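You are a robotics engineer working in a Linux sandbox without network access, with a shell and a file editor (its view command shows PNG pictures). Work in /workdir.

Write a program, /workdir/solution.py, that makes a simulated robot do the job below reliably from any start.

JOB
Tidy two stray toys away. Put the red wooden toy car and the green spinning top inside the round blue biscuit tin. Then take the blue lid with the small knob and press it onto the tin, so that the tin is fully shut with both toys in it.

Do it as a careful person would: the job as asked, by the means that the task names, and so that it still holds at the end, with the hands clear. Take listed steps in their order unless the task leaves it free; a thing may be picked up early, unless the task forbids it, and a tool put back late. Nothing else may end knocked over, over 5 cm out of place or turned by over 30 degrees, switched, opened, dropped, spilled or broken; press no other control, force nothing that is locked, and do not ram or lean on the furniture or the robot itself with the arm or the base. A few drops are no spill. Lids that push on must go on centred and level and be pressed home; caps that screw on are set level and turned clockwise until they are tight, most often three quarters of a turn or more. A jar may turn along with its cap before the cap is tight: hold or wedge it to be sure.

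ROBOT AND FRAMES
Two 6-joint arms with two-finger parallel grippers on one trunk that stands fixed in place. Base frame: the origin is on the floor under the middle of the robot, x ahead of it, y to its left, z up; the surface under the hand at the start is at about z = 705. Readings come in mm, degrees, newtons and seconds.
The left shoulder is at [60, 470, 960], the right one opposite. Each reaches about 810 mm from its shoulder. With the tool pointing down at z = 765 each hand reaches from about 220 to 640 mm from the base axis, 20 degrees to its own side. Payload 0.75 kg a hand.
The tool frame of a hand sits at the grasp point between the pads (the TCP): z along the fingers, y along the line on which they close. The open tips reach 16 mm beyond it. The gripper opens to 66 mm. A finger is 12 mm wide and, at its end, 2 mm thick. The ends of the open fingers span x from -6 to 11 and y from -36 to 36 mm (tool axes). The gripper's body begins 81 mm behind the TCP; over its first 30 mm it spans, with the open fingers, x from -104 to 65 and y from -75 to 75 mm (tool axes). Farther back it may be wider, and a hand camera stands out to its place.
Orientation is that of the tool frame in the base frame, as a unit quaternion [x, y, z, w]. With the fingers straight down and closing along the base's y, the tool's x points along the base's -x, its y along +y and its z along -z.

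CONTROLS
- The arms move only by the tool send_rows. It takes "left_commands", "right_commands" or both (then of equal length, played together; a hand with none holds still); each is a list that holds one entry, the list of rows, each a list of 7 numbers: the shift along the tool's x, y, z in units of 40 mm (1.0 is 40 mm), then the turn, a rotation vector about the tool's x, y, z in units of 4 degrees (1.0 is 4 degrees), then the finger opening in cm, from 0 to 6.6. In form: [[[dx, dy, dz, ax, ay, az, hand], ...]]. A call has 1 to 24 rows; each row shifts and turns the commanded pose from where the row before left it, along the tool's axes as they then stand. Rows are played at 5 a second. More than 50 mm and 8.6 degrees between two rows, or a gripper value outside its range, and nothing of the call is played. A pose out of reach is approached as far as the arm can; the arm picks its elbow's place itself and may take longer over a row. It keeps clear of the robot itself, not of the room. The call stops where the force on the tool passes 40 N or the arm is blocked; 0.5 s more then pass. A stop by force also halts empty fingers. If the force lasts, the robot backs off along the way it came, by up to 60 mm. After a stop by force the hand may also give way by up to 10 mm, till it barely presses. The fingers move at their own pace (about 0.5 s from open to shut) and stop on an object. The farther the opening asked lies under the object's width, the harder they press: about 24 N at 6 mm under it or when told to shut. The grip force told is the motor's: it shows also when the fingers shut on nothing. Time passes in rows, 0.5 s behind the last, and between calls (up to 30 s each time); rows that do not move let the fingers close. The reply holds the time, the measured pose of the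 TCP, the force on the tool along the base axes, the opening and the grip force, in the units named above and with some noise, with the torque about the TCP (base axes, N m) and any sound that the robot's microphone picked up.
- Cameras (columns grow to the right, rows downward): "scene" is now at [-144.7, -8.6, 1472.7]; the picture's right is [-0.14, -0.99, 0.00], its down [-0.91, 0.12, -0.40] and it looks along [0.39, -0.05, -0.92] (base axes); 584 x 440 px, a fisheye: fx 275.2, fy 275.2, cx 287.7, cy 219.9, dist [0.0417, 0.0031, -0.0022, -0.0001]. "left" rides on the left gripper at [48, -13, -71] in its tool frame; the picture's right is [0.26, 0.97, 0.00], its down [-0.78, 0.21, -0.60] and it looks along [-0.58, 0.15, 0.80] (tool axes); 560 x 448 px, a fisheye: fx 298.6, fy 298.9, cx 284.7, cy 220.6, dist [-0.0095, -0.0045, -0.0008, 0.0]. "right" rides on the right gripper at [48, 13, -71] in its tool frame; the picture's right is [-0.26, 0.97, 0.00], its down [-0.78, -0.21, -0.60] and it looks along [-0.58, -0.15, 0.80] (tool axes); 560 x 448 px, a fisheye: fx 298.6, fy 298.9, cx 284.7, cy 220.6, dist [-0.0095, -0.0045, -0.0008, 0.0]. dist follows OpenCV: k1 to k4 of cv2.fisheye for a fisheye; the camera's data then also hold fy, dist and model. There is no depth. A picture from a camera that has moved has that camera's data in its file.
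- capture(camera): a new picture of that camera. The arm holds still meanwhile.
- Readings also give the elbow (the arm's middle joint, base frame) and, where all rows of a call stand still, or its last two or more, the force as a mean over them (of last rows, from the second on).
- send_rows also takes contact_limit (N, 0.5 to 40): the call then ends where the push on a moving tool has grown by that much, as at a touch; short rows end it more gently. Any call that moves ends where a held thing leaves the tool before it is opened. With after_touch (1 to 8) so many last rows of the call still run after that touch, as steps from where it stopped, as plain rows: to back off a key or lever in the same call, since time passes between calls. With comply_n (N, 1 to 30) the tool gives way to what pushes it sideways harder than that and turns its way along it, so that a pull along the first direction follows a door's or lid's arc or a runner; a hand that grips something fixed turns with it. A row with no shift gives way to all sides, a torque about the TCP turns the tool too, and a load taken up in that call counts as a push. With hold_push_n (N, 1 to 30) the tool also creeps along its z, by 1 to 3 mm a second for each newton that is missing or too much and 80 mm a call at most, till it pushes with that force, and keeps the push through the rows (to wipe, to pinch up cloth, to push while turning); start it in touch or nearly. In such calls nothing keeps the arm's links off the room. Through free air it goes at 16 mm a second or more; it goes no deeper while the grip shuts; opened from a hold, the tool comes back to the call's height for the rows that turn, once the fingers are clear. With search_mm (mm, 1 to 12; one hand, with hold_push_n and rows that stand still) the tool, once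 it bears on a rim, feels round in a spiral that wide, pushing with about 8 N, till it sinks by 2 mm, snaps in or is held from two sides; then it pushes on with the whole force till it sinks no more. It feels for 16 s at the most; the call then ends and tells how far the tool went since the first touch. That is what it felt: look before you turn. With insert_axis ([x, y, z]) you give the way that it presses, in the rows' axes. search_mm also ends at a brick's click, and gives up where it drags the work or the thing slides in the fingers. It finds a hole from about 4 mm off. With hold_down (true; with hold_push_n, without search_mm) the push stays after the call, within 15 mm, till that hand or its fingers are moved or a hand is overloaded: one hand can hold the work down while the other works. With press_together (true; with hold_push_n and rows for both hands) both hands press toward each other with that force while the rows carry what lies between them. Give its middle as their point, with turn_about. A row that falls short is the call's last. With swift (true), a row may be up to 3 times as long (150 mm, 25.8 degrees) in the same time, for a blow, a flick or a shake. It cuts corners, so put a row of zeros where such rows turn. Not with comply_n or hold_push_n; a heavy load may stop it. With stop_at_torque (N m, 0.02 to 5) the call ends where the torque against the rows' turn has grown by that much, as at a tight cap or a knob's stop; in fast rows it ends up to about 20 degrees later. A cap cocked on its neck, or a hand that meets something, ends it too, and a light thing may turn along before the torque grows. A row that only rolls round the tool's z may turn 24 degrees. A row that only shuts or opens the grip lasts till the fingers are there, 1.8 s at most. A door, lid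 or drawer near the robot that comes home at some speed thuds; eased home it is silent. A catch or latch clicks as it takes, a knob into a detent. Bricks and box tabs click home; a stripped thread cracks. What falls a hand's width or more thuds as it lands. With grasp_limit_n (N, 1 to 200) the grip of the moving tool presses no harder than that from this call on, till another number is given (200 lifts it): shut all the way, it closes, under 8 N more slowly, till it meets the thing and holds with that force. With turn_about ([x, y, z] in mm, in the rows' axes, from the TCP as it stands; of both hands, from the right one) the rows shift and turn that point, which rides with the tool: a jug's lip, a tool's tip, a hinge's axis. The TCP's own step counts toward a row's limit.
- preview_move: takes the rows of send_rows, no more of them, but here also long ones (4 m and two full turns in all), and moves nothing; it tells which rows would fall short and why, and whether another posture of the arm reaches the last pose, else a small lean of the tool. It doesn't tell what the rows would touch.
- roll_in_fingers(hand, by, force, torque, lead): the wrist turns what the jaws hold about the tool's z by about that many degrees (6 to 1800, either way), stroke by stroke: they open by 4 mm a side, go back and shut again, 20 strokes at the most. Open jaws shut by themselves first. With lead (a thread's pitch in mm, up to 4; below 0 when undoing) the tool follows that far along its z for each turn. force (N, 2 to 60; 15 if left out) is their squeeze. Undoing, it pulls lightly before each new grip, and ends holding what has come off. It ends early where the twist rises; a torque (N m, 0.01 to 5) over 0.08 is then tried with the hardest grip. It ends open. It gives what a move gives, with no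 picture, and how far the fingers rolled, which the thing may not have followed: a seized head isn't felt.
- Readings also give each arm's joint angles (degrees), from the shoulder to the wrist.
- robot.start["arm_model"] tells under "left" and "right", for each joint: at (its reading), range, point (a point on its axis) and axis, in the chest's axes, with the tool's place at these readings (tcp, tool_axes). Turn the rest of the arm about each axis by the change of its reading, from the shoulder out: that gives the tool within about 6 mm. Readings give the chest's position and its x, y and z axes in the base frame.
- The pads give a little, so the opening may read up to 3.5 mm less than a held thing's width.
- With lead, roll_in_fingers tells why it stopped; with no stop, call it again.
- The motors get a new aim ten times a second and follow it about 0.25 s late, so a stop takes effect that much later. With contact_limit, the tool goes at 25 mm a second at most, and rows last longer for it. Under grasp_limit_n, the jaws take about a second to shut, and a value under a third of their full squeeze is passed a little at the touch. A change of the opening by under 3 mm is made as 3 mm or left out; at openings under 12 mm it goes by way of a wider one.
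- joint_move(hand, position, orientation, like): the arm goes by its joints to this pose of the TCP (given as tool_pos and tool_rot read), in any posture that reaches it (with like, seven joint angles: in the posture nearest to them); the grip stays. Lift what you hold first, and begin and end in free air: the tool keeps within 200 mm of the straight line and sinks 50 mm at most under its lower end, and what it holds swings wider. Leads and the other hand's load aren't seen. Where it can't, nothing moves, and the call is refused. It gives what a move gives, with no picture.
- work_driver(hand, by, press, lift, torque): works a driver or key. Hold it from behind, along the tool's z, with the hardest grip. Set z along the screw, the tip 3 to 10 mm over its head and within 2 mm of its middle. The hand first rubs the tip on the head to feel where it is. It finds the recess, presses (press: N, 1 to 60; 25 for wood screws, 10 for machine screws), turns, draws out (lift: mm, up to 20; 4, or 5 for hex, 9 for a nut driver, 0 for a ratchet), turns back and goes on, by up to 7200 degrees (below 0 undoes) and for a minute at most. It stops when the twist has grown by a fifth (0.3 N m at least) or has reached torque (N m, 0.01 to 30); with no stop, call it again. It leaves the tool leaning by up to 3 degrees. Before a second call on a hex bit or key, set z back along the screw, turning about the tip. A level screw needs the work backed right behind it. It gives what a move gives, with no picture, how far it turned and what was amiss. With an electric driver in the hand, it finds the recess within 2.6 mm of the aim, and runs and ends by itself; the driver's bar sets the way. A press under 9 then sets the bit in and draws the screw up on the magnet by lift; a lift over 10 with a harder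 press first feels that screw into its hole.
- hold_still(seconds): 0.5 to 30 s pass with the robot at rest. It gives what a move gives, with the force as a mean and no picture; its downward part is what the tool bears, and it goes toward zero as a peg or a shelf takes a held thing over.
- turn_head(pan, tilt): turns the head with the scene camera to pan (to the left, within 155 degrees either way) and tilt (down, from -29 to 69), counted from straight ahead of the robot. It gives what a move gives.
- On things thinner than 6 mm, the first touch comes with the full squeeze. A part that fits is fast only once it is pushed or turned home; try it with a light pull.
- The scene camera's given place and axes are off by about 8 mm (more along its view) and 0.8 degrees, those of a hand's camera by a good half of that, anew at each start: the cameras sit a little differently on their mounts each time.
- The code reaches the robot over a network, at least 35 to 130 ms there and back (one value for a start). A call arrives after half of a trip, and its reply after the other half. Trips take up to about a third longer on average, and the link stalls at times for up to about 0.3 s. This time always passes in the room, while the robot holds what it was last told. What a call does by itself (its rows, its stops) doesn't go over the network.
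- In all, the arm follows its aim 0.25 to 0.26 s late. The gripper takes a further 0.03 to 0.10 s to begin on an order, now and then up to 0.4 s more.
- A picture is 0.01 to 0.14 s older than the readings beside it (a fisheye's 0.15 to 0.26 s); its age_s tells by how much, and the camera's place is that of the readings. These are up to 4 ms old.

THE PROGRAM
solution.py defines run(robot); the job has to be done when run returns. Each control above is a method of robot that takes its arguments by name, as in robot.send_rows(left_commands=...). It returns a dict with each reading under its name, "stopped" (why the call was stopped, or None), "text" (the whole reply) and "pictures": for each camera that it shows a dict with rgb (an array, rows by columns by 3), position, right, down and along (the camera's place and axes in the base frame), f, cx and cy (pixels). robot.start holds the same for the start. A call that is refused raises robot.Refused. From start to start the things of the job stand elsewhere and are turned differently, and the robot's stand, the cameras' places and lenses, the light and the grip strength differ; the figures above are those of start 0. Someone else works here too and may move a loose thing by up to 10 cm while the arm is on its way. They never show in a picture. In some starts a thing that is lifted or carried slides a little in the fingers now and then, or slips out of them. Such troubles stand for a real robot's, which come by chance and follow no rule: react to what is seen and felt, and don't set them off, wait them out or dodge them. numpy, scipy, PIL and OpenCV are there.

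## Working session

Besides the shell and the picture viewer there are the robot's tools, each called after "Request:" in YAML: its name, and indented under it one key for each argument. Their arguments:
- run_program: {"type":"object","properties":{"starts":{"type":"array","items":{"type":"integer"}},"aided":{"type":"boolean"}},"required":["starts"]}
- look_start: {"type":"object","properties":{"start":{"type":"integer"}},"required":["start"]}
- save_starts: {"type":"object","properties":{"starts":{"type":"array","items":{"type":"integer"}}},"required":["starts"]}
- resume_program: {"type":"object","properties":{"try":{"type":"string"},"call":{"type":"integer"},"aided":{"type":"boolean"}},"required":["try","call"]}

Start 0 reads:
clock: 0.0
left_tool_pos: [353.8, 8.4, 972.9]
left_tool_rot: [0.001, 1.0, 0.007, -0.004]
left_contact_force: [-0.1, -1.0, 0.3]
left_torque: [0.02, -0.03, -0.01]
left_opening: 66.0
left_grip_force: 0.1
left_joint angles: [57.5, 44.6, 0.0, 37.5, 0.0, 98.8, 57.4]
left_elbow: [195.9, 255.9, 1132.1]
right_tool_pos: [452.4, -353.8, 1008.5]
right_tool_rot: [-0.001, 1.0, -0.003, -0.003]
right_contact_force: [-0.6, -0.8, 0.2]
right_torque: [0.03, 0.04, -0.03]
right_opening: 66.0
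right_grip_force: 0.0
right_joint angles: [16.6, 10.5, 0.0, 86.5, -0.1, 83.5, 16.4]
right_elbow: [168.0, -438.2, 1243.9]
chest position: [0.1, -0.1, 960.0]
chest axes: [[1.0, -0.0002, 0.0], [0.0002, 1.0, 0.0], [0.0, 0.0, 1.0]]
head pan, tilt: [-7.8, 66.6]
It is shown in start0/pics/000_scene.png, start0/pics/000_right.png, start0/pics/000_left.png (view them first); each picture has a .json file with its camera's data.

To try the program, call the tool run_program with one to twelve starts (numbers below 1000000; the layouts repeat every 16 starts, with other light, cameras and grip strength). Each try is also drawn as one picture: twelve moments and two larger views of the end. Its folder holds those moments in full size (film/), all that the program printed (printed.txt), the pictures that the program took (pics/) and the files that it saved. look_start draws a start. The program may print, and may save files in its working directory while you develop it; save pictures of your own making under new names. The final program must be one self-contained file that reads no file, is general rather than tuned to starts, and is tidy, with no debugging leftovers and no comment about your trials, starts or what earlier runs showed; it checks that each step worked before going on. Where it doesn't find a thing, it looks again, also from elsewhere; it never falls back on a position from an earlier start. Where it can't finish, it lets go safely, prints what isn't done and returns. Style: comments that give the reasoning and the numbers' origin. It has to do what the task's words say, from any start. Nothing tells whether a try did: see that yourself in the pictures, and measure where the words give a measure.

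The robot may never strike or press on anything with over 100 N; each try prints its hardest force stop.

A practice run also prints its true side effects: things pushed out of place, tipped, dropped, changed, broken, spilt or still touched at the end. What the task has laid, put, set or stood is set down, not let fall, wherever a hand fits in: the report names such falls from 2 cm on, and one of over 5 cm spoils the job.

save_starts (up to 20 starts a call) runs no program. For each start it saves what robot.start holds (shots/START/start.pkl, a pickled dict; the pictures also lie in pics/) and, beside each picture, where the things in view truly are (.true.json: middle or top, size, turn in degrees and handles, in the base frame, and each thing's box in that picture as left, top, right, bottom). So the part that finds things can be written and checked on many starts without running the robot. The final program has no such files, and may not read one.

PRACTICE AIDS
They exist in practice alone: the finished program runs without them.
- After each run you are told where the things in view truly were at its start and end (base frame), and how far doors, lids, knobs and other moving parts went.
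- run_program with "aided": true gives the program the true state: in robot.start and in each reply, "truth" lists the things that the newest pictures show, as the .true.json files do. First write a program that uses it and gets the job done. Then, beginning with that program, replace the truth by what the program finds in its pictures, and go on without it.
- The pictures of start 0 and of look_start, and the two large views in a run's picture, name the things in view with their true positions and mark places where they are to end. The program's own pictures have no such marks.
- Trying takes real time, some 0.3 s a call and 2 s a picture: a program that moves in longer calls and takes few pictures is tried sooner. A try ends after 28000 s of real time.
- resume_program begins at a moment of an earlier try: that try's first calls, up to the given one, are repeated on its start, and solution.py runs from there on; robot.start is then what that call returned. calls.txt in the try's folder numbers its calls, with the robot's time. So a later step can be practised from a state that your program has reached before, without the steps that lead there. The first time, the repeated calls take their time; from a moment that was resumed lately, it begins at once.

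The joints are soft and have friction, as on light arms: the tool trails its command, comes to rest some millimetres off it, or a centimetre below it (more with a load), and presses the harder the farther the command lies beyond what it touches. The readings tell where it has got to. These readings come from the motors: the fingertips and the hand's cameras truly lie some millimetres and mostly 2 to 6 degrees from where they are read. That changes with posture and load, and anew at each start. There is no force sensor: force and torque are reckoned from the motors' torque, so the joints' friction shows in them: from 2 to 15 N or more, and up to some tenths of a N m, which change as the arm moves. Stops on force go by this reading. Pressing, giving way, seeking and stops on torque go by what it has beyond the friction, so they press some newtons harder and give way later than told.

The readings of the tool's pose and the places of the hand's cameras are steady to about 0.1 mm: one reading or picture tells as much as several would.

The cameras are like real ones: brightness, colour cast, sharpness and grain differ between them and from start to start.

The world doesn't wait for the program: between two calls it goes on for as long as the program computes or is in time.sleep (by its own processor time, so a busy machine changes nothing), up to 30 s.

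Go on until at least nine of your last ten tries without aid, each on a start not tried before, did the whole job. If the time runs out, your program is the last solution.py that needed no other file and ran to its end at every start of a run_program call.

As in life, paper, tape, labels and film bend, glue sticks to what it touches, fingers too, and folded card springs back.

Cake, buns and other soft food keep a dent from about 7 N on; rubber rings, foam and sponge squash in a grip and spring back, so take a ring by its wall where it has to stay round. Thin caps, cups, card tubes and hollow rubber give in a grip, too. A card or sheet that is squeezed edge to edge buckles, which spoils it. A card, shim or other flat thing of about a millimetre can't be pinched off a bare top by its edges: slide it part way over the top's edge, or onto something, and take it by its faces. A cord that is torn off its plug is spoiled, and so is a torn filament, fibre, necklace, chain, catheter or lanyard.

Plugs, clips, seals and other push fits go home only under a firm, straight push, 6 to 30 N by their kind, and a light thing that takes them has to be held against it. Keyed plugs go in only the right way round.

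```bash
cd /workdir; ls -laR . | head -50; cat start0/pics/*.json; nproc; free -g; python3 -c "import cv2, scipy, numpy; print(cv2.__version__, scipy.__version__, numpy.__version__)"; python3 --version; pip list 2>/dev/null
```

```text
.:
total 16
drwxr-xr-x  4 agent agent 4096 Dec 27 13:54 .
drwxr-xr-x 22 root  root  4096 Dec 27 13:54 ..
drwxr-xr-x  2 agent agent 4096 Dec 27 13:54 pics
drwxr-xr-x  3 agent agent 4096 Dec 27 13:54 start0

./pics:
total 8
drwxr-xr-x 2 agent agent 4096 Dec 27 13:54 .
drwxr-xr-x 4 agent agent 4096 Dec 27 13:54 ..

./start0:
total 12
drwxr-xr-x 3 agent agent 4096 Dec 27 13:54 .
drwxr-xr-x 4 agent agent 4096 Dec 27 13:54 ..
drwxr-xr-x 2 agent agent 4096 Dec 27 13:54 pics

./start0/pics:
total 1044
drwxr-xr-x 2 agent agent   4096 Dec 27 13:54 .
drwxr-xr-x 3 agent agent   4096 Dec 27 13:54 ..
-rw-r--r-- 1 agent agent    269 Jan  1  1970 000_left.json
-rw-r--r-- 1 agent agent 301691 Jan  1  1970 000_left.png
-rw-r--r-- 1 agent agent    273 Jan  1  1970 000_right.json
-rw-r--r-- 1 agent agent 330627 Jan  1  1970 000_right.png
-rw-r--r-- 1 agent agent    272 Jan  1  1970 000_scene.json
-rw-r--r-- 1 agent agent 410737 Jan  1  1970 000_scene.png
{"position": [305.8, -4.8, 1043.6], "right": [-0.2554, 0.9667, 0.0142], "down": [0.7806, 0.1976, 0.593], "along": [0.5705, 0.1625, -0.8051], "f": 298.6, "cx": 284.7, "cy": 220.6, "fy": 298.9, "dist": [-0.0095, -0.0045, -0.0008, 0.0], "model": "fisheye", "age_s": 0.249}{"position": [404.5, -340.3, 1080.1], "right": [0.2534, 0.9674, -0.0068], "down": [0.7795, -0.2001, 0.5935], "along": [0.5727, -0.1557, -0.8048], "f": 298.6, "cx": 284.7, "cy": 220.6, "fy": 298.9, "dist": [-0.0095, -0.0045, -0.0008, 0.0], "model": "fisheye", "age_s": 0.21}{"position": [-144.7, -8.6, 1472.7], "right": [-0.1362, -0.9907, 0.0], "down":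 [-0.9092, 0.125, -0.3972], "along": [0.3935, -0.0541, -0.9177], "f": 275.2, "cx": 287.7, "cy": 219.9, "fy": 275.2, "dist": [0.0417, 0.0031, -0.0022, -0.0001], "model": "fisheye", "age_s": 0.21}2
               total        used        free      shared  buff/cache   available
Mem:               3           0           3           0           0           3
Swap:              0           0           0
4.12.0 1.16.1 2.3.5
Python 3.13.15
```

View /workdir/start0/pics/000_scene.png

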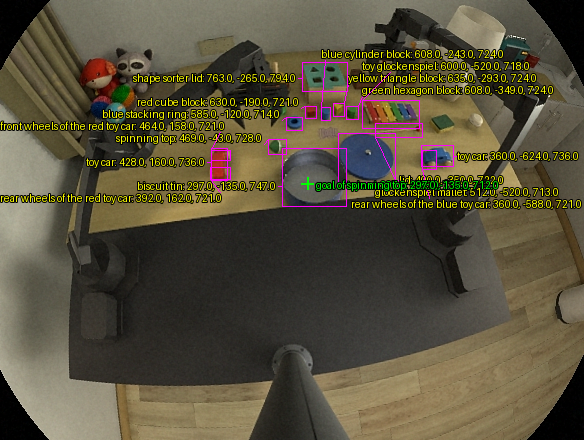

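View /workdir/start0/pics/000_left.png

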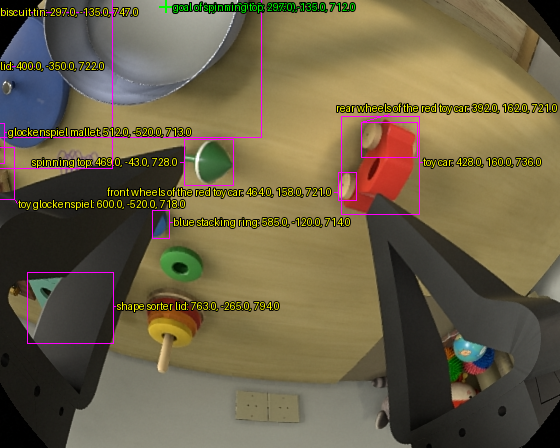

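View /workdir/start0/pics/000_right.png

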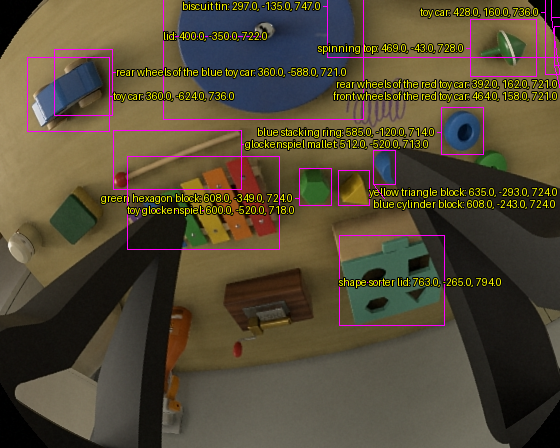

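Request:
save_starts:
  starts: [0,1,2,3,4,5,6,7,8,9,10,11,12,13,14,15]

```text
shots/0: start.pkl, pics/000_scene.true.json, pics/000_right.true.json, pics/000_left.true.json
shots/1: start.pkl, pics/000_scene.true.json, pics/000_right.true.json, pics/000_left.true.json
shots/2: start.pkl, pics/000_scene.true.json, pics/000_right.true.json, pics/000_left.true.json
shots/3: start.pkl, pics/000_scene.true.json, pics/000_right.true.json, pics/000_left.true.json
shots/4: start.pkl, pics/000_scene.true.json, pics/000_right.true.json, pics/000_left.true.json
shots/5: start.pkl, pics/000_scene.true.json, pics/000_right.true.json, pics/000_left.true.json
shots/6: start.pkl, pics/000_scene.true.json, pics/000_right.true.json, pics/000_left.true.json
shots/7: start.pkl, pics/000_scene.true.json, pics/000_right.true.json, pics/000_left.true.json
shots/8: start.pkl, pics/000_scene.true.json, pics/000_right.true.json, pics/000_left.true.json
shots/9: start.pkl, pics/000_scene.true.json, pics/000_right.true.json, pics/000_left.true.json
shots/10: start.pkl, pics/000_scene.true.json, pics/000_right.true.json, pics/000_left.true.json
shots/11: start.pkl, pics/000_scene.true.json, pics/000_right.true.json, pics/000_left.true.json
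shots/12: start.pkl, pics/000_scene.true.json, pics/000_right.true.json, pics/000_left.true.json
shots/13: start.pkl, pics/000_scene.true.json, pics/000_right.true.json, pics/000_left.true.json
shots/14: start.pkl, pics/000_scene.true.json, pics/000_right.true.json, pics/000_left.true.json
shots/15: start.pkl, pics/000_scene.true.json, pics/000_right.true.json, pics/000_left.true.json
```

```bash
cd /workdir; ls -R shots/0; cat shots/0/pics/000_scene.true.json; echo; python3 -c "
import pickle
d=pickle.load(open('shots/0/start.pkl','rb'))
for k,v in d.items():
    if k=='pictures':
        for c,p in v.items(): print(c,{a:(b if a!='rgb' else b.shape) for a,b in p.items()})
    else: print(k,':',v)
"
```

```text
shots/0:
pics
start.pkl

shots/0/pics:
000_left.json
000_left.png
000_left.true.json
000_right.json
000_right.png
000_right.true.json
000_scene.json
000_scene.png
000_scene.true.json
{"time_s": 0.0, "things": [{"name": "toy car", "centre": [428.0, 160.0, 736.0], "size": [125.0, 62.0, 62.0], "yaw": -3.0, "tilt": 0, "foot_top_z": [705.0, 767.0], "box": [211, 148, 227, 180]}, {"name": "biscuit tin", "centre": [297.0, -135.0, 747.0], "size": [196.0, 196.0, 85.0], "yaw": 88.0, "tilt": 0, "foot_top_z": [705.0, 790.0], "box": [282, 148, 346, 206]}, {"name": "spinning top", "centre": [469.0, -43.0, 728.0], "size": [68.0, 50.0, 45.0], "yaw": -75.0, "tilt": 0, "foot_top_z": [705.0, 750.0], "box": [268, 139, 286, 154]}, {"name": "lid", "centre": [400.0, -350.0, 722.0], "size": [202.0, 202.0, 34.0], "yaw": -90.0, "tilt": 0, "foot_top_z": [705.0, 739.0], "handles": [[400.0, -350.0, 734.0]], "box": [338, 133, 395, 182]}, {"name": "rear wheels of the red toy car", "centre": [392.0, 162.0, 721.0], "moves": "turns", "axis": [0.06, 1.0, 0.0], "pivot": [392.0, 162.0, 721.0], "now":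 -0.0, "shut_open": [0.0, 360.0], "box": [210, 167, 230, 179]}, {"name": "front wheels of the red toy car", "centre": [464.0, 158.0, 721.0], "moves": "turns", "axis": [0.06, 1.0, 0.0], "pivot": [464.0, 158.0, 721.0], "now": -0.0, "shut_open": [0.0, 360.0], "box": [211, 150, 230, 160]}, {"name": "green hexagon block", "centre": [608.0, -349.0, 724.0], "size": [39.0, 34.0, 38.0], "yaw": -39.0, "tilt": 0, "foot_top_z": [705.0, 743.0], "box": [346, 106, 358, 119]}, {"name": "yellow triangle block", "centre": [635.0, -293.0, 724.0], "size": [39.0, 34.0, 38.0], "yaw": -56.0, "tilt": 0, "foot_top_z": [705.0, 743.0], "box": [333, 103, 344, 116]}, {"name": "blue cylinder block", "centre": [608.0, -243.0, 724.0], "size": [34.0, 34.0, 38.0], "yaw": -73.0, "tilt": 0, "foot_top_z": [705.0, 743.0], "box": [321, 107, 330, 120]}, {"name": "glockenspiel mallet", "centre": [512.0, -520.0, 713.0], "size": [200.0, 24.0, 24.0], "yaw": -90.0, "tilt": 2, "foot_top_z": [697.0, 729.0], "box": [375, 123, 422, 137]}, {"name": "toy glockenspiel", "centre": [600.0, -520.0, 718.0], "size": [220.0, 125.0, 26.0], "yaw": -90.0, "tilt": 0, "foot_top_z": [705.0, 730.0], "box": [362, 100, 419, 128]}, {"name": "blue stacking ring", "centre": [585.0, -120.0, 714.0], "size": [60.0, 60.0, 18.0], "yaw": -90.0, "tilt": 0, "foot_top_z": [705.0, 723.0], "box": [286, 117, 302, 130]}, {"name": "red cube block", "centre": [630.0, -190.0, 721.0], "size": [32.0, 32.0, 32.0], "yaw": -90.0, "tilt": 0, "foot_top_z": [705.0, 737.0], "box": [305, 106, 316, 118]}, {"name": "rear wheels of the blue toy car", "centre": [360.0, -588.0, 721.0], "moves": "turns", "axis": [1.0, 0.0, 0.0], "pivot": [360.0, -588.0, 721.0], "now": 0.0, "shut_open": [0.0, 360.0], "box": [422, 150, 436, 169]}, {"name": "shape sorter lid", "centre": [763.0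, -265.0, 794.0], "moves": "turns", "axis": [0.0, 1.0, 0.0], "pivot": [842.0, -265.0, 791.0], "now": -0.0, "shut_open": [0.0, 115.0], "box": [302, 62, 347, 91]}, {"name": "toy car", "centre": [360.0, -624.0, 736.0], "size": [125.0, 62.0, 62.0], "yaw": -90.0, "tilt": 0, "foot_top_z": [705.0, 767.0], "box": [421, 145, 453, 166]}]}
stopped : None
text : clock: 0.0
left_tool_pos: [353.8, 8.4, 972.9]
left_tool_rot: [0.001, 1.0, 0.007, -0.004]
left_contact_force: [-0.1, -1.0, 0.3]
left_torque: [0.02, -0.03, -0.01]
left_opening: 66.0
left_grip_force: 0.1
left_joint angles: [57.5, 44.6, 0.0, 37.5, 0.0, 98.8, 57.4]
left_elbow: [195.9, 255.9, 1132.1]
right_tool_pos: [452.4, -353.8, 1008.5]
right_tool_rot: [-0.001, 1.0, -0.003, -0.003]
right_contact_force: [-0.6, -0.8, 0.2]
right_torque: [0.03, 0.04, -0.03]
right_opening: 66.0
right_grip_force: 0.0
right_joint angles: [16.6, 10.5, 0.0, 86.5, -0.1, 83.5, 16.4]
right_elbow: [168.0, -438.2, 1243.9]
chest position: [0.1, -0.1, 960.0]
chest axes: [[1.0, -0.0002, 0.0], [0.0002, 1.0, 0.0], [0.0, 0.0, 1.0]]
head pan, tilt: [-7.8, 66.6]
clock : 0.0
left_tool_pos : [353.8, 8.4, 972.9]
left_tool_rot : [0.001, 1.0, 0.007, -0.004]
left_contact_force : [-0.1, -1.0, 0.3]
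left_torque : [0.02, -0.03, -0.01]
left_opening : 66.0
left_grip_force : 0.1
left_joint angles : [57.5, 44.6, 0.0, 37.5, 0.0, 98.8, 57.4]
left_elbow : [195.9, 255.9, 1132.1]
right_tool_pos : [452.4, -353.8, 1008.5]
right_tool_rot : [-0.001, 1.0, -0.003, -0.003]
right_contact_force : [-0.6, -0.8, 0.2]
right_torque : [0.03, 0.04, -0.03]
right_opening : 66.0
right_grip_force : 0.0
right_joint angles : [16.6, 10.5, 0.0, 86.5, -0.1, 83.5, 16.4]
right_elbow : [168.0, -438.2, 1243.9]
chest position : [0.1, -0.1, 960.0]
chest axes : [[1.0, -0.0002, 0.0], [0.0002, 1.0, 0.0], [0.0, 0.0, 1.0]]
head pan, tilt : [-7.8, 66.6]
scene {'position': array([-144.7,   -8.6, 1472.7]), 'right': array([-0.1362, -0.9907,  0.    ]), 'down': array([-0.9092,  0.125 , -0.3972]), 'along': array([ 0.3935, -0.0541, -0.9177]), 'f': 275.2, 'cx': 287.7, 'cy': 219.9, 'fy': 275.2, 'dist': array([ 0.0417,  0.0031, -0.0022, -0.0001]), 'model': 'fisheye', 'age_s': 0.21, 'rgb': (440, 584, 3)}
right {'position': array([ 404.5, -340.3, 1080.1]), 'right': array([ 0.2534,  0.9674, -0.0068]), 'down': array([ 0.7795, -0.2001,  0.5935]), 'along': array([ 0.5727, -0.1557, -0.8048]), 'f': 298.6, 'cx': 284.7, 'cy': 220.6, 'fy': 298.9, 'dist': array([-0.0095, -0.0045, -0.0008,  0.    ]), 'model': 'fisheye', 'age_s': 0.21, 'rgb': (448, 560, 3)}
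left {'position': array([ 305.8,   -4.8, 1043.6]), 'right': array([-0.2554,  0.9667,  0.0142]), 'down': array([0.7806, 0.1976, 0.593 ]), 'along': array([ 0.5705,  0.1625, -0.8051]), 'f': 298.6, 'cx': 284.7, 'cy': 220.6, 'fy': 298.9, 'dist': array([-0.0095, -0.0045, -0.0008,  0.    ]), 'model': 'fisheye', 'age_s': 0.249, 'rgb': (448, 560, 3)}
arm_model : {'left': {'at': [57.51, 44.64, 0.0, 37.47, 0.04, 98.83, 57.39], 'range': [[-175.0, 175.0], [-104.0, 70.0], [0.0, 0.0], [2.0, 178.0], [-175.0, 175.0], [-105.0, 126.0], [-175.0, 175.0]], 'point': [[60.0, 470.0, -48.0], [60.0, 470.0, 0.0], [60.0, 470.0, 0.0], [196.0, 256.5, 171.6], [302.4, 89.4, 199.1], [355.6, 5.8, 212.8], [354.7, 7.2, 108.1]], 'axis': [[0.0, 0.0, -1.0], [0.8434, 0.5372, 0.0], [0.0, 0.0, 0.0], [0.8434, 0.5372, 0.0], [-0.5321, 0.8355, -0.1373], [0.8435, 0.5371, -0.0007], [0.0093, -0.0133, 0.9999]], 'slides': [False, False, False, False, False, False, False], 'tcp': [353.9, 8.5, 13.1], 'tool_axes': [[-1.0, 0.0012, 0.0086], [0.0013, 0.9999, 0.0133], [-0.0085, 0.0133, -0.9999]]}, 'right': {'at': [16.6, 10.45, 0.0, 86.46, -0.14, 83.54, 16.45], 'range': [[-175.0, 175.0], [-104.0, 70.0], [0.0, 0.0], [2.0, 178.0], [-175.0, 175.0], [-105.0, 126.0], [-175.0, 175.0]], 'point': [[60.0, -470.0, -48.1], [60.0, -470.0, 0.0], [60.0, -470.0, 0.0], [168.3, -437.7, 284.2], [358.6, -381.0, 260.1], [453.7, -352.7, 248.1], [453.0, -353.1, 143.4]], 'axis': [[0.0, 0.0, 1.0], [-0.2856, 0.9583, 0.0], [0.0, 0.0, 0.0], [-0.2856, 0.9583, 0.0], [0.9514, 0.2835, -0.1204], [-0.2859, 0.9583, -0.0025], [-0.0069, -0.0046, -1.0]], 'slides': [False, False, False, False, False, False, False], 'tcp': [452.4, -353.6, 48.4], 'tool_axes': [[-1.0, -0.0021, 0.0061], [-0.0021, 1.0, -0.0046], [-0.0061, -0.0046, -1.0]]}}
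```

```bash
cd /workdir; python3 -c "
import pickle,json
for s in range(16):
    d=pickle.load(open(f'shots/{s}/start.pkl','rb'))
    print('---',s,d['left_tool_pos'],d['right_tool_pos'],d['chest position'],d['head pan, tilt'], d['pictures']['scene']['position'], d['pictures']['scene']['rgb'].shape,d['pictures']['left']['rgb'].shape, d['pictures']['left']['f'], d['pictures']['scene']['f'])
    seen={}
    for c in ['scene','left','right']:
        for t in json.load(open(f'shots/{s}/pics/000_{c}.true.json'))['things']:
            if 'moves' in t: continue
            seen[(t['name'],tuple(t['centre']))]=t
    for k,t in seen.items():
        if k[0] in ('toy car','biscuit tin','spinning top','lid'): print('   ',t['name'],t['centre'],t['size'],t['yaw'],t['tilt'],t['foot_top_z'])
    print('    others:',[(k[0],[int(a) for a in k[1][:2]]) for k in seen if k[0] not in ('toy car','biscuit tin','spinning top','lid')])
"
python3 - <<'E'
from PIL import Image
import os
os.makedirs('/workdir/view',exist_ok=True)
for g in range(2):
    W=Image.new('RGB',(2*900,4*400))
    for i in range(8):
        im=Image.open(f'/workdir/shots/{g*8+i}/pics/000_scene.png').crop((70,30,520,230)).resize((900,400),Image.LANCZOS)
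        W.paste(im,((i%2)*900,(i//2)*400))
    W.save(f'/workdir/view/scenes{g}.png')
E
```

```text
--- 0 [353.8, 8.4, 972.9] [452.4, -353.8, 1008.5] [0.1, -0.1, 960.0] [-7.8, 66.6] [-144.7   -8.6 1472.7] (440, 584, 3) (448, 560, 3) 298.6 275.2
    toy car [428.0, 160.0, 736.0] [125.0, 62.0, 62.0] -3.0 0 [705.0, 767.0]
    biscuit tin [297.0, -135.0, 747.0] [196.0, 196.0, 85.0] 88.0 0 [705.0, 790.0]
    spinning top [469.0, -43.0, 728.0] [68.0, 50.0, 45.0] -75.0 0 [705.0, 750.0]
    lid [400.0, -350.0, 722.0] [202.0, 202.0, 34.0] -90.0 0 [705.0, 739.0]
    toy car [360.0, -624.0, 736.0] [125.0, 62.0, 62.0] -90.0 0 [705.0, 767.0]
    others: [('green hexagon block', [608, -349]), ('yellow triangle block', [635, -293]), ('blue cylinder block', [608, -243]), ('glockenspiel mallet', [512, -520]), ('toy glockenspiel', [600, -520]), ('blue stacking ring', [585, -120]), ('red cube block', [630, -190])]
--- 1 [348.9, 55.9, 974.4] [404.0, -277.5, 1012.3] [-0.2, -0.1, 960.1] [-34.8, 64.6] [-153.   -37.5 1475. ] (440, 584, 3) (448, 560, 3) 298.6 275.2
    toy car [438.0, 84.0, 736.0] [125.0, 62.0, 62.0] 165.0 0 [705.0, 767.0]
    biscuit tin [330.0, -80.0, 747.0] [196.0, 196.0, 85.0] -90.0 0 [705.0, 790.0]
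    spinning top [483.0, -77.0, 728.0] [68.0, 50.0, 45.0] 167.0 0 [705.0, 750.0]
    lid [400.0, -300.0, 722.0] [202.0, 202.0, 34.0] -90.0 0 [705.0, 739.0]
    toy car [360.0, -574.0, 736.0] [125.0, 62.0, 62.0] -90.0 0 [705.0, 767.0]
    others: [('green hexagon block', [608, -299]), ('blue cylinder block', [608, -193]), ('yellow triangle block', [635, -243]), ('blue stacking ring', [585, -70]), ('red cube block', [630, -140]), ('glockenspiel mallet', [512, -470]), ('toy glockenspiel', [600, -470]), ('green stacking ring', [665, -15])]
--- 2 [347.8, 64.8, 974.9] [370.2, -193.5, 1010.0] [-0.1, 0.0, 959.9] [-4.9, 68.8] [-147.6   -5.1 1470.5] (440, 584, 3) (448, 560, 3) 298.6 275.2
    toy car [419.0, 165.0, 736.0] [125.0, 62.0, 62.0] 120.0 0 [705.0, 767.0]
    biscuit tin [361.0, -60.0, 747.0] [196.0, 196.0, 85.0] -89.0 0 [705.0, 790.0]
    spinning top [521.0, -5.0, 728.0] [68.0, 50.0, 45.0] 141.0 0 [705.0, 750.0]
    lid [450.0, -300.0, 722.0] [202.0, 202.0, 34.0] -90.0 0 [705.0, 739.0]
    others: [('blue cylinder block', [658, -193]), ('blue stacking ring', [635, -70]), ('green hexagon block', [658, -299]), ('yellow triangle block', [685, -243]), ('red cube block', [680, -140])]
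--- 3 [285.1, 52.8, 1060.0] [296.8, -193.7, 1088.0] [0.1, -0.0, 960.1] [11.4, 68.5] [-148.1   11.9 1470.6] (440, 584, 3) (448, 560, 3) 298.6 275.2
    toy car [455.0, 175.0, 736.0] [125.0, 62.0, 62.0] -8.0 0 [705.0, 767.0]
    biscuit tin [330.0, -130.0, 747.0] [196.0, 196.0, 85.0] -90.0 0 [705.0, 790.0]
    spinning top [520.0, -12.0, 728.0] [68.0, 50.0, 45.0] 119.0 0 [705.0, 750.0]
    lid [400.0, -350.0, 722.0] [202.0, 202.0, 34.0] -90.0 0 [705.0, 739.0]
    others: []
--- 4 [350.2, 52.3, 1027.2] [361.5, -302.1, 1056.6] [-0.1, -0.0, 959.9] [-34.5, 52.0] [-139.8  -46.2 1491.3] (440, 584, 3) (448, 560, 3) 298.6 275.2
    toy car [474.0, 109.0, 736.0] [125.0, 62.0, 62.0] -56.0 0 [705.0, 767.0]
    biscuit tin [382.0, -113.0, 747.0] [196.0, 196.0, 85.0] 6.0 0 [705.0, 790.0]
    spinning top [585.0, -30.0, 728.0] [68.0, 50.0, 45.0] 92.0 0 [705.0, 750.0]
    lid [450.0, -350.0, 722.0] [202.0, 202.0, 34.0] -90.0 0 [705.0, 739.0]
    others: [('green hexagon block', [658, -349]), ('blue cylinder block', [658, -243])]
--- 5 [284.2, 58.8, 1061.0] [353.0, -223.6, 1061.9] [-0.0, -0.1, 959.9] [-13.3, 47.3] [-122.8  -19.9 1498.1] (440, 584, 3) (448, 560, 3) 298.6 275.2
    toy car [425.0, 210.0, 736.0] [125.0, 62.0, 62.0] -6.0 0 [705.0, 767.0]
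    biscuit tin [335.0, -109.0, 747.0] [196.0, 196.0, 85.0] -178.0 0 [705.0, 790.0]
    spinning top [539.0, -31.0, 728.0] [68.0, 50.0, 45.0] 1.0 0 [705.0, 750.0]
    lid [400.0, -350.0, 722.0] [202.0, 202.0, 34.0] -90.0 0 [705.0, 739.0]
    others: [('blue cylinder block', [608, -243]), ('blue stacking ring', [585, -120]), ('green hexagon block', [608, -349]), ('red cube block', [630, -190]), ('yellow triangle block', [635, -293])]
--- 6 [286.6, 47.4, 1051.0] [411.4, -337.9, 998.0] [-0.0, 0.0, 959.9] [-10.7, 66.9] [-145.7  -11.5 1472.4] (440, 584, 3) (448, 560, 3) 298.6 275.2
    toy car [345.0, 43.0, 736.0] [125.0, 62.0, 62.0] -33.0 0 [705.0, 767.0]
    biscuit tin [330.0, -130.0, 747.0] [196.0, 196.0, 85.0] -90.0 0 [705.0, 790.0]
    spinning top [500.0, -80.0, 728.0] [68.0, 50.0, 45.0] -74.0 0 [705.0, 750.0]
    lid [400.0, -350.0, 722.0] [202.0, 202.0, 34.0] -90.0 0 [705.0, 739.0]
    toy car [360.0, -624.0, 736.0] [125.0, 62.0, 62.0] -90.0 0 [705.0, 767.0]
    others: [('green hexagon block', [608, -349]), ('blue cylinder block', [608, -243]), ('yellow triangle block', [635, -293]), ('glockenspiel mallet', [512, -520]), ('toy glockenspiel', [600, -520]), ('red cube block', [630, -190]), ('blue stacking ring', [585, -120])]
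--- 7 [285.0, 54.2, 1049.8] [308.4, -174.4, 1082.1] [0.0, -0.0, 959.9] [-13.6, 68.8] [-149.   -14.  1470.5] (440, 584, 3) (448, 560, 3) 298.6 275.2
    toy car [345.0, 195.0, 736.0] [125.0, 62.0, 62.0] 136.0 0 [705.0, 767.0]
    biscuit tin [315.0, -78.0, 747.0] [196.0, 196.0, 85.0] -1.0 0 [705.0, 790.0]
    spinning top [468.0, 24.0, 728.0] [68.0, 50.0, 45.0] -98.0 0 [705.0, 750.0]
    lid [400.0, -300.0, 722.0] [202.0, 202.0, 34.0] -90.0 0 [705.0, 739.0]
    others: []
--- 8 [335.7, 111.2, 975.2] [270.1, -105.9, 1072.1] [-0.0, -0.0, 960.0] [-25.3, 64.8] [-147.8  -28.  1474.8] (440, 584, 3) (448, 560, 3) 298.6 275.2
    toy car [362.0, 228.0, 736.0] [125.0, 62.0, 62.0] -120.0 0 [705.0, 767.0]
    biscuit tin [381.0, -5.0, 747.0] [196.0, 196.0, 85.0] 91.0 0 [705.0, 790.0]
    spinning top [524.0, 37.0, 728.0] [68.0, 50.0, 45.0] -98.0 0 [705.0, 750.0]
    lid [450.0, -250.0, 722.0] [202.0, 202.0, 34.0] -90.0 0 [705.0, 739.0]
    others: [('blue stacking ring', [635, -20])]
--- 9 [333.2, 120.7, 1019.0] [325.2, -140.3, 1010.6] [0.0, -0.0, 960.1] [12.3, 68.8] [-148.7   12.8 1470.4] (440, 584, 3) (448, 560, 3) 298.6 275.2
    toy car [366.0, 210.0, 736.0] [125.0, 62.0, 62.0] -159.0 0 [705.0, 767.0]
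    biscuit tin [375.0, -11.0, 747.0] [196.0, 196.0, 85.0] 167.0 0 [705.0, 790.0]
    spinning top [553.0, 56.0, 728.0] [68.0, 50.0, 45.0] 174.0 0 [705.0, 750.0]
    lid [450.0, -250.0, 722.0] [202.0, 202.0, 34.0] -90.0 0 [705.0, 739.0]
    others: [('blue cylinder block', [658, -143]), ('blue stacking ring', [635, -20])]
--- 10 [364.9, 205.1, 1037.3] [338.0, -104.2, 1012.2] [-0.0, -0.1, 960.2] [23.5, 61.9] [-143.4   27.7 1478.1] (440, 584, 3) (448, 560, 3) 298.6 275.2
    toy car [367.0, 306.0, 736.0] [125.0, 62.0, 62.0] -143.0 0 [705.0, 767.0]
    biscuit tin [330.0, -30.0, 747.0] [196.0, 196.0, 85.0] -90.0 0 [705.0, 790.0]
    spinning top [553.0, 72.0, 728.0] [68.0, 50.0, 45.0] 95.0 0 [705.0, 750.0]
    lid [400.0, -250.0, 722.0] [202.0, 202.0, 34.0] -90.0 0 [705.0, 739.0]
    others: [('blue cylinder block', [608, -143]), ('blue stacking ring', [585, -20]), ('red cube block', [630, -90]), ('green hexagon block', [608, -249]), ('yellow triangle block', [635, -193])]
--- 11 [351.1, 47.1, 1000.3] [389.2, -289.8, 1087.6] [0.1, -0.0, 960.1] [-12.7, 56.5] [-132.5  -16.7 1485.1] (440, 584, 3) (448, 560, 3) 298.6 275.2
    toy car [465.0, 205.0, 736.0] [125.0, 62.0, 62.0] -112.0 0 [705.0, 767.0]
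    biscuit tin [294.0, -106.0, 747.0] [196.0, 196.0, 85.0] 2.0 0 [705.0, 790.0]
    spinning top [485.0, -31.0, 728.0] [68.0, 50.0, 45.0] -42.0 0 [705.0, 750.0]
    lid [400.0, -350.0, 722.0] [202.0, 202.0, 34.0] -90.0 0 [705.0, 739.0]
    others: [('blue stacking ring', [585, -120]), ('blue cylinder block', [608, -243]), ('green hexagon block', [608, -349]), ('yellow triangle block', [635, -293]), ('green stacking ring', [665, -65]), ('red cube block', [630, -190])]
--- 12 [285.0, 52.7, 1054.1] [350.7, -228.2, 1016.4] [-0.0, -0.0, 960.0] [-26.3, 40.3] [-123.8  -41.1 1509. ] (440, 584, 3) (448, 560, 3) 298.6 275.2
    toy car [340.0, 177.0, 736.0] [125.0, 62.0, 62.0] -87.0 0 [705.0, 767.0]
    biscuit tin [324.0, -66.0, 747.0] [196.0, 196.0, 85.0] 83.0 0 [705.0, 790.0]
    spinning top [520.0, 42.0, 728.0] [68.0, 50.0, 45.0] 41.0 0 [705.0, 750.0]
    lid [400.0, -300.0, 722.0] [202.0, 202.0, 34.0] -90.0 0 [705.0, 739.0]
    toy car [360.0, -574.0, 736.0] [125.0, 62.0, 62.0] -90.0 0 [705.0, 767.0]
    others: [('blue cylinder block', [608, -193]), ('green hexagon block', [608, -299]), ('yellow triangle block', [635, -243]), ('blue stacking ring', [585, -70]), ('red cube block', [630, -140]), ('glockenspiel mallet', [512, -470])]
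--- 13 [275.0, 92.9, 1073.2] [371.8, -275.2, 1024.4] [0.1, 0.1, 960.2] [8.4, 68.8] [-147.9    8.7 1470.4] (440, 584, 3) (448, 560, 3) 298.6 275.2
    toy car [357.0, 145.0, 736.0] [125.0, 62.0, 62.0] 16.0 0 [705.0, 767.0]
    biscuit tin [330.0, -80.0, 747.0] [196.0, 196.0, 85.0] -90.0 0 [705.0, 790.0]
    spinning top [510.0, 3.0, 728.0] [68.0, 50.0, 45.0] 3.0 0 [705.0, 750.0]
    lid [400.0, -300.0, 722.0] [202.0, 202.0, 34.0] -90.0 0 [705.0, 739.0]
    toy car [360.0, -574.0, 736.0] [125.0, 62.0, 62.0] -90.0 0 [705.0, 767.0]
    others: [('green hexagon block', [608, -299]), ('blue cylinder block', [608, -193]), ('yellow triangle block', [635, -243]), ('glockenspiel mallet', [512, -470]), ('red cube block', [630, -140]), ('toy glockenspiel', [600, -470]), ('blue stacking ring', [585, -70])]
--- 14 [337.4, 107.1, 1029.9] [410.9, -288.0, 1002.6] [-0.1, -0.1, 960.2] [-5.8, 55.5] [-129.8   -7.8 1486.4] (440, 584, 3) (448, 560, 3) 298.6 275.2
    toy car [343.0, 103.0, 736.0] [125.0, 62.0, 62.0] 127.0 0 [705.0, 767.0]
    biscuit tin [330.0, -80.0, 747.0] [196.0, 196.0, 85.0] -90.0 0 [705.0, 790.0]
    spinning top [518.0, 11.0, 728.0] [68.0, 50.0, 45.0] 2.0 0 [705.0, 750.0]
    lid [400.0, -300.0, 722.0] [202.0, 202.0, 34.0] -90.0 0 [705.0, 739.0]
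    toy car [360.0, -574.0, 736.0] [125.0, 62.0, 62.0] -90.0 0 [705.0, 767.0]
    others: [('green hexagon block', [608, -299]), ('blue cylinder block', [608, -193]), ('yellow triangle block', [635, -243]), ('glockenspiel mallet', [512, -470]), ('red cube block', [630, -140]), ('toy glockenspiel', [600, -470]), ('blue stacking ring', [585, -70])]
--- 15 [337.9, 106.2, 1008.1] [457.0, -351.3, 1029.1] [-0.2, -0.0, 960.0] [2.2, 61.6] [-137.3    2.7 1478.6] (440, 584, 3) (448, 560, 3) 298.6 275.2
    toy car [317.0, 154.0, 736.0] [125.0, 62.0, 62.0] 147.0 0 [705.0, 767.0]
    biscuit tin [327.0, -69.0, 747.0] [196.0, 196.0, 85.0] 84.0 0 [705.0, 790.0]
    spinning top [501.0, -60.0, 728.0] [68.0, 50.0, 45.0] -158.0 0 [705.0, 750.0]
    lid [400.0, -300.0, 722.0] [202.0, 202.0, 34.0] -90.0 0 [705.0, 739.0]
    toy car [360.0, -574.0, 736.0] [125.0, 62.0, 62.0] -90.0 0 [705.0, 767.0]
    others: [('green hexagon block', [608, -299]), ('glockenspiel mallet', [512, -470]), ('toy glockenspiel', [600, -470]), ('yellow triangle block', [635, -243]), ('blue cylinder block', [608, -193]), ('red cube block', [630, -140])]
```

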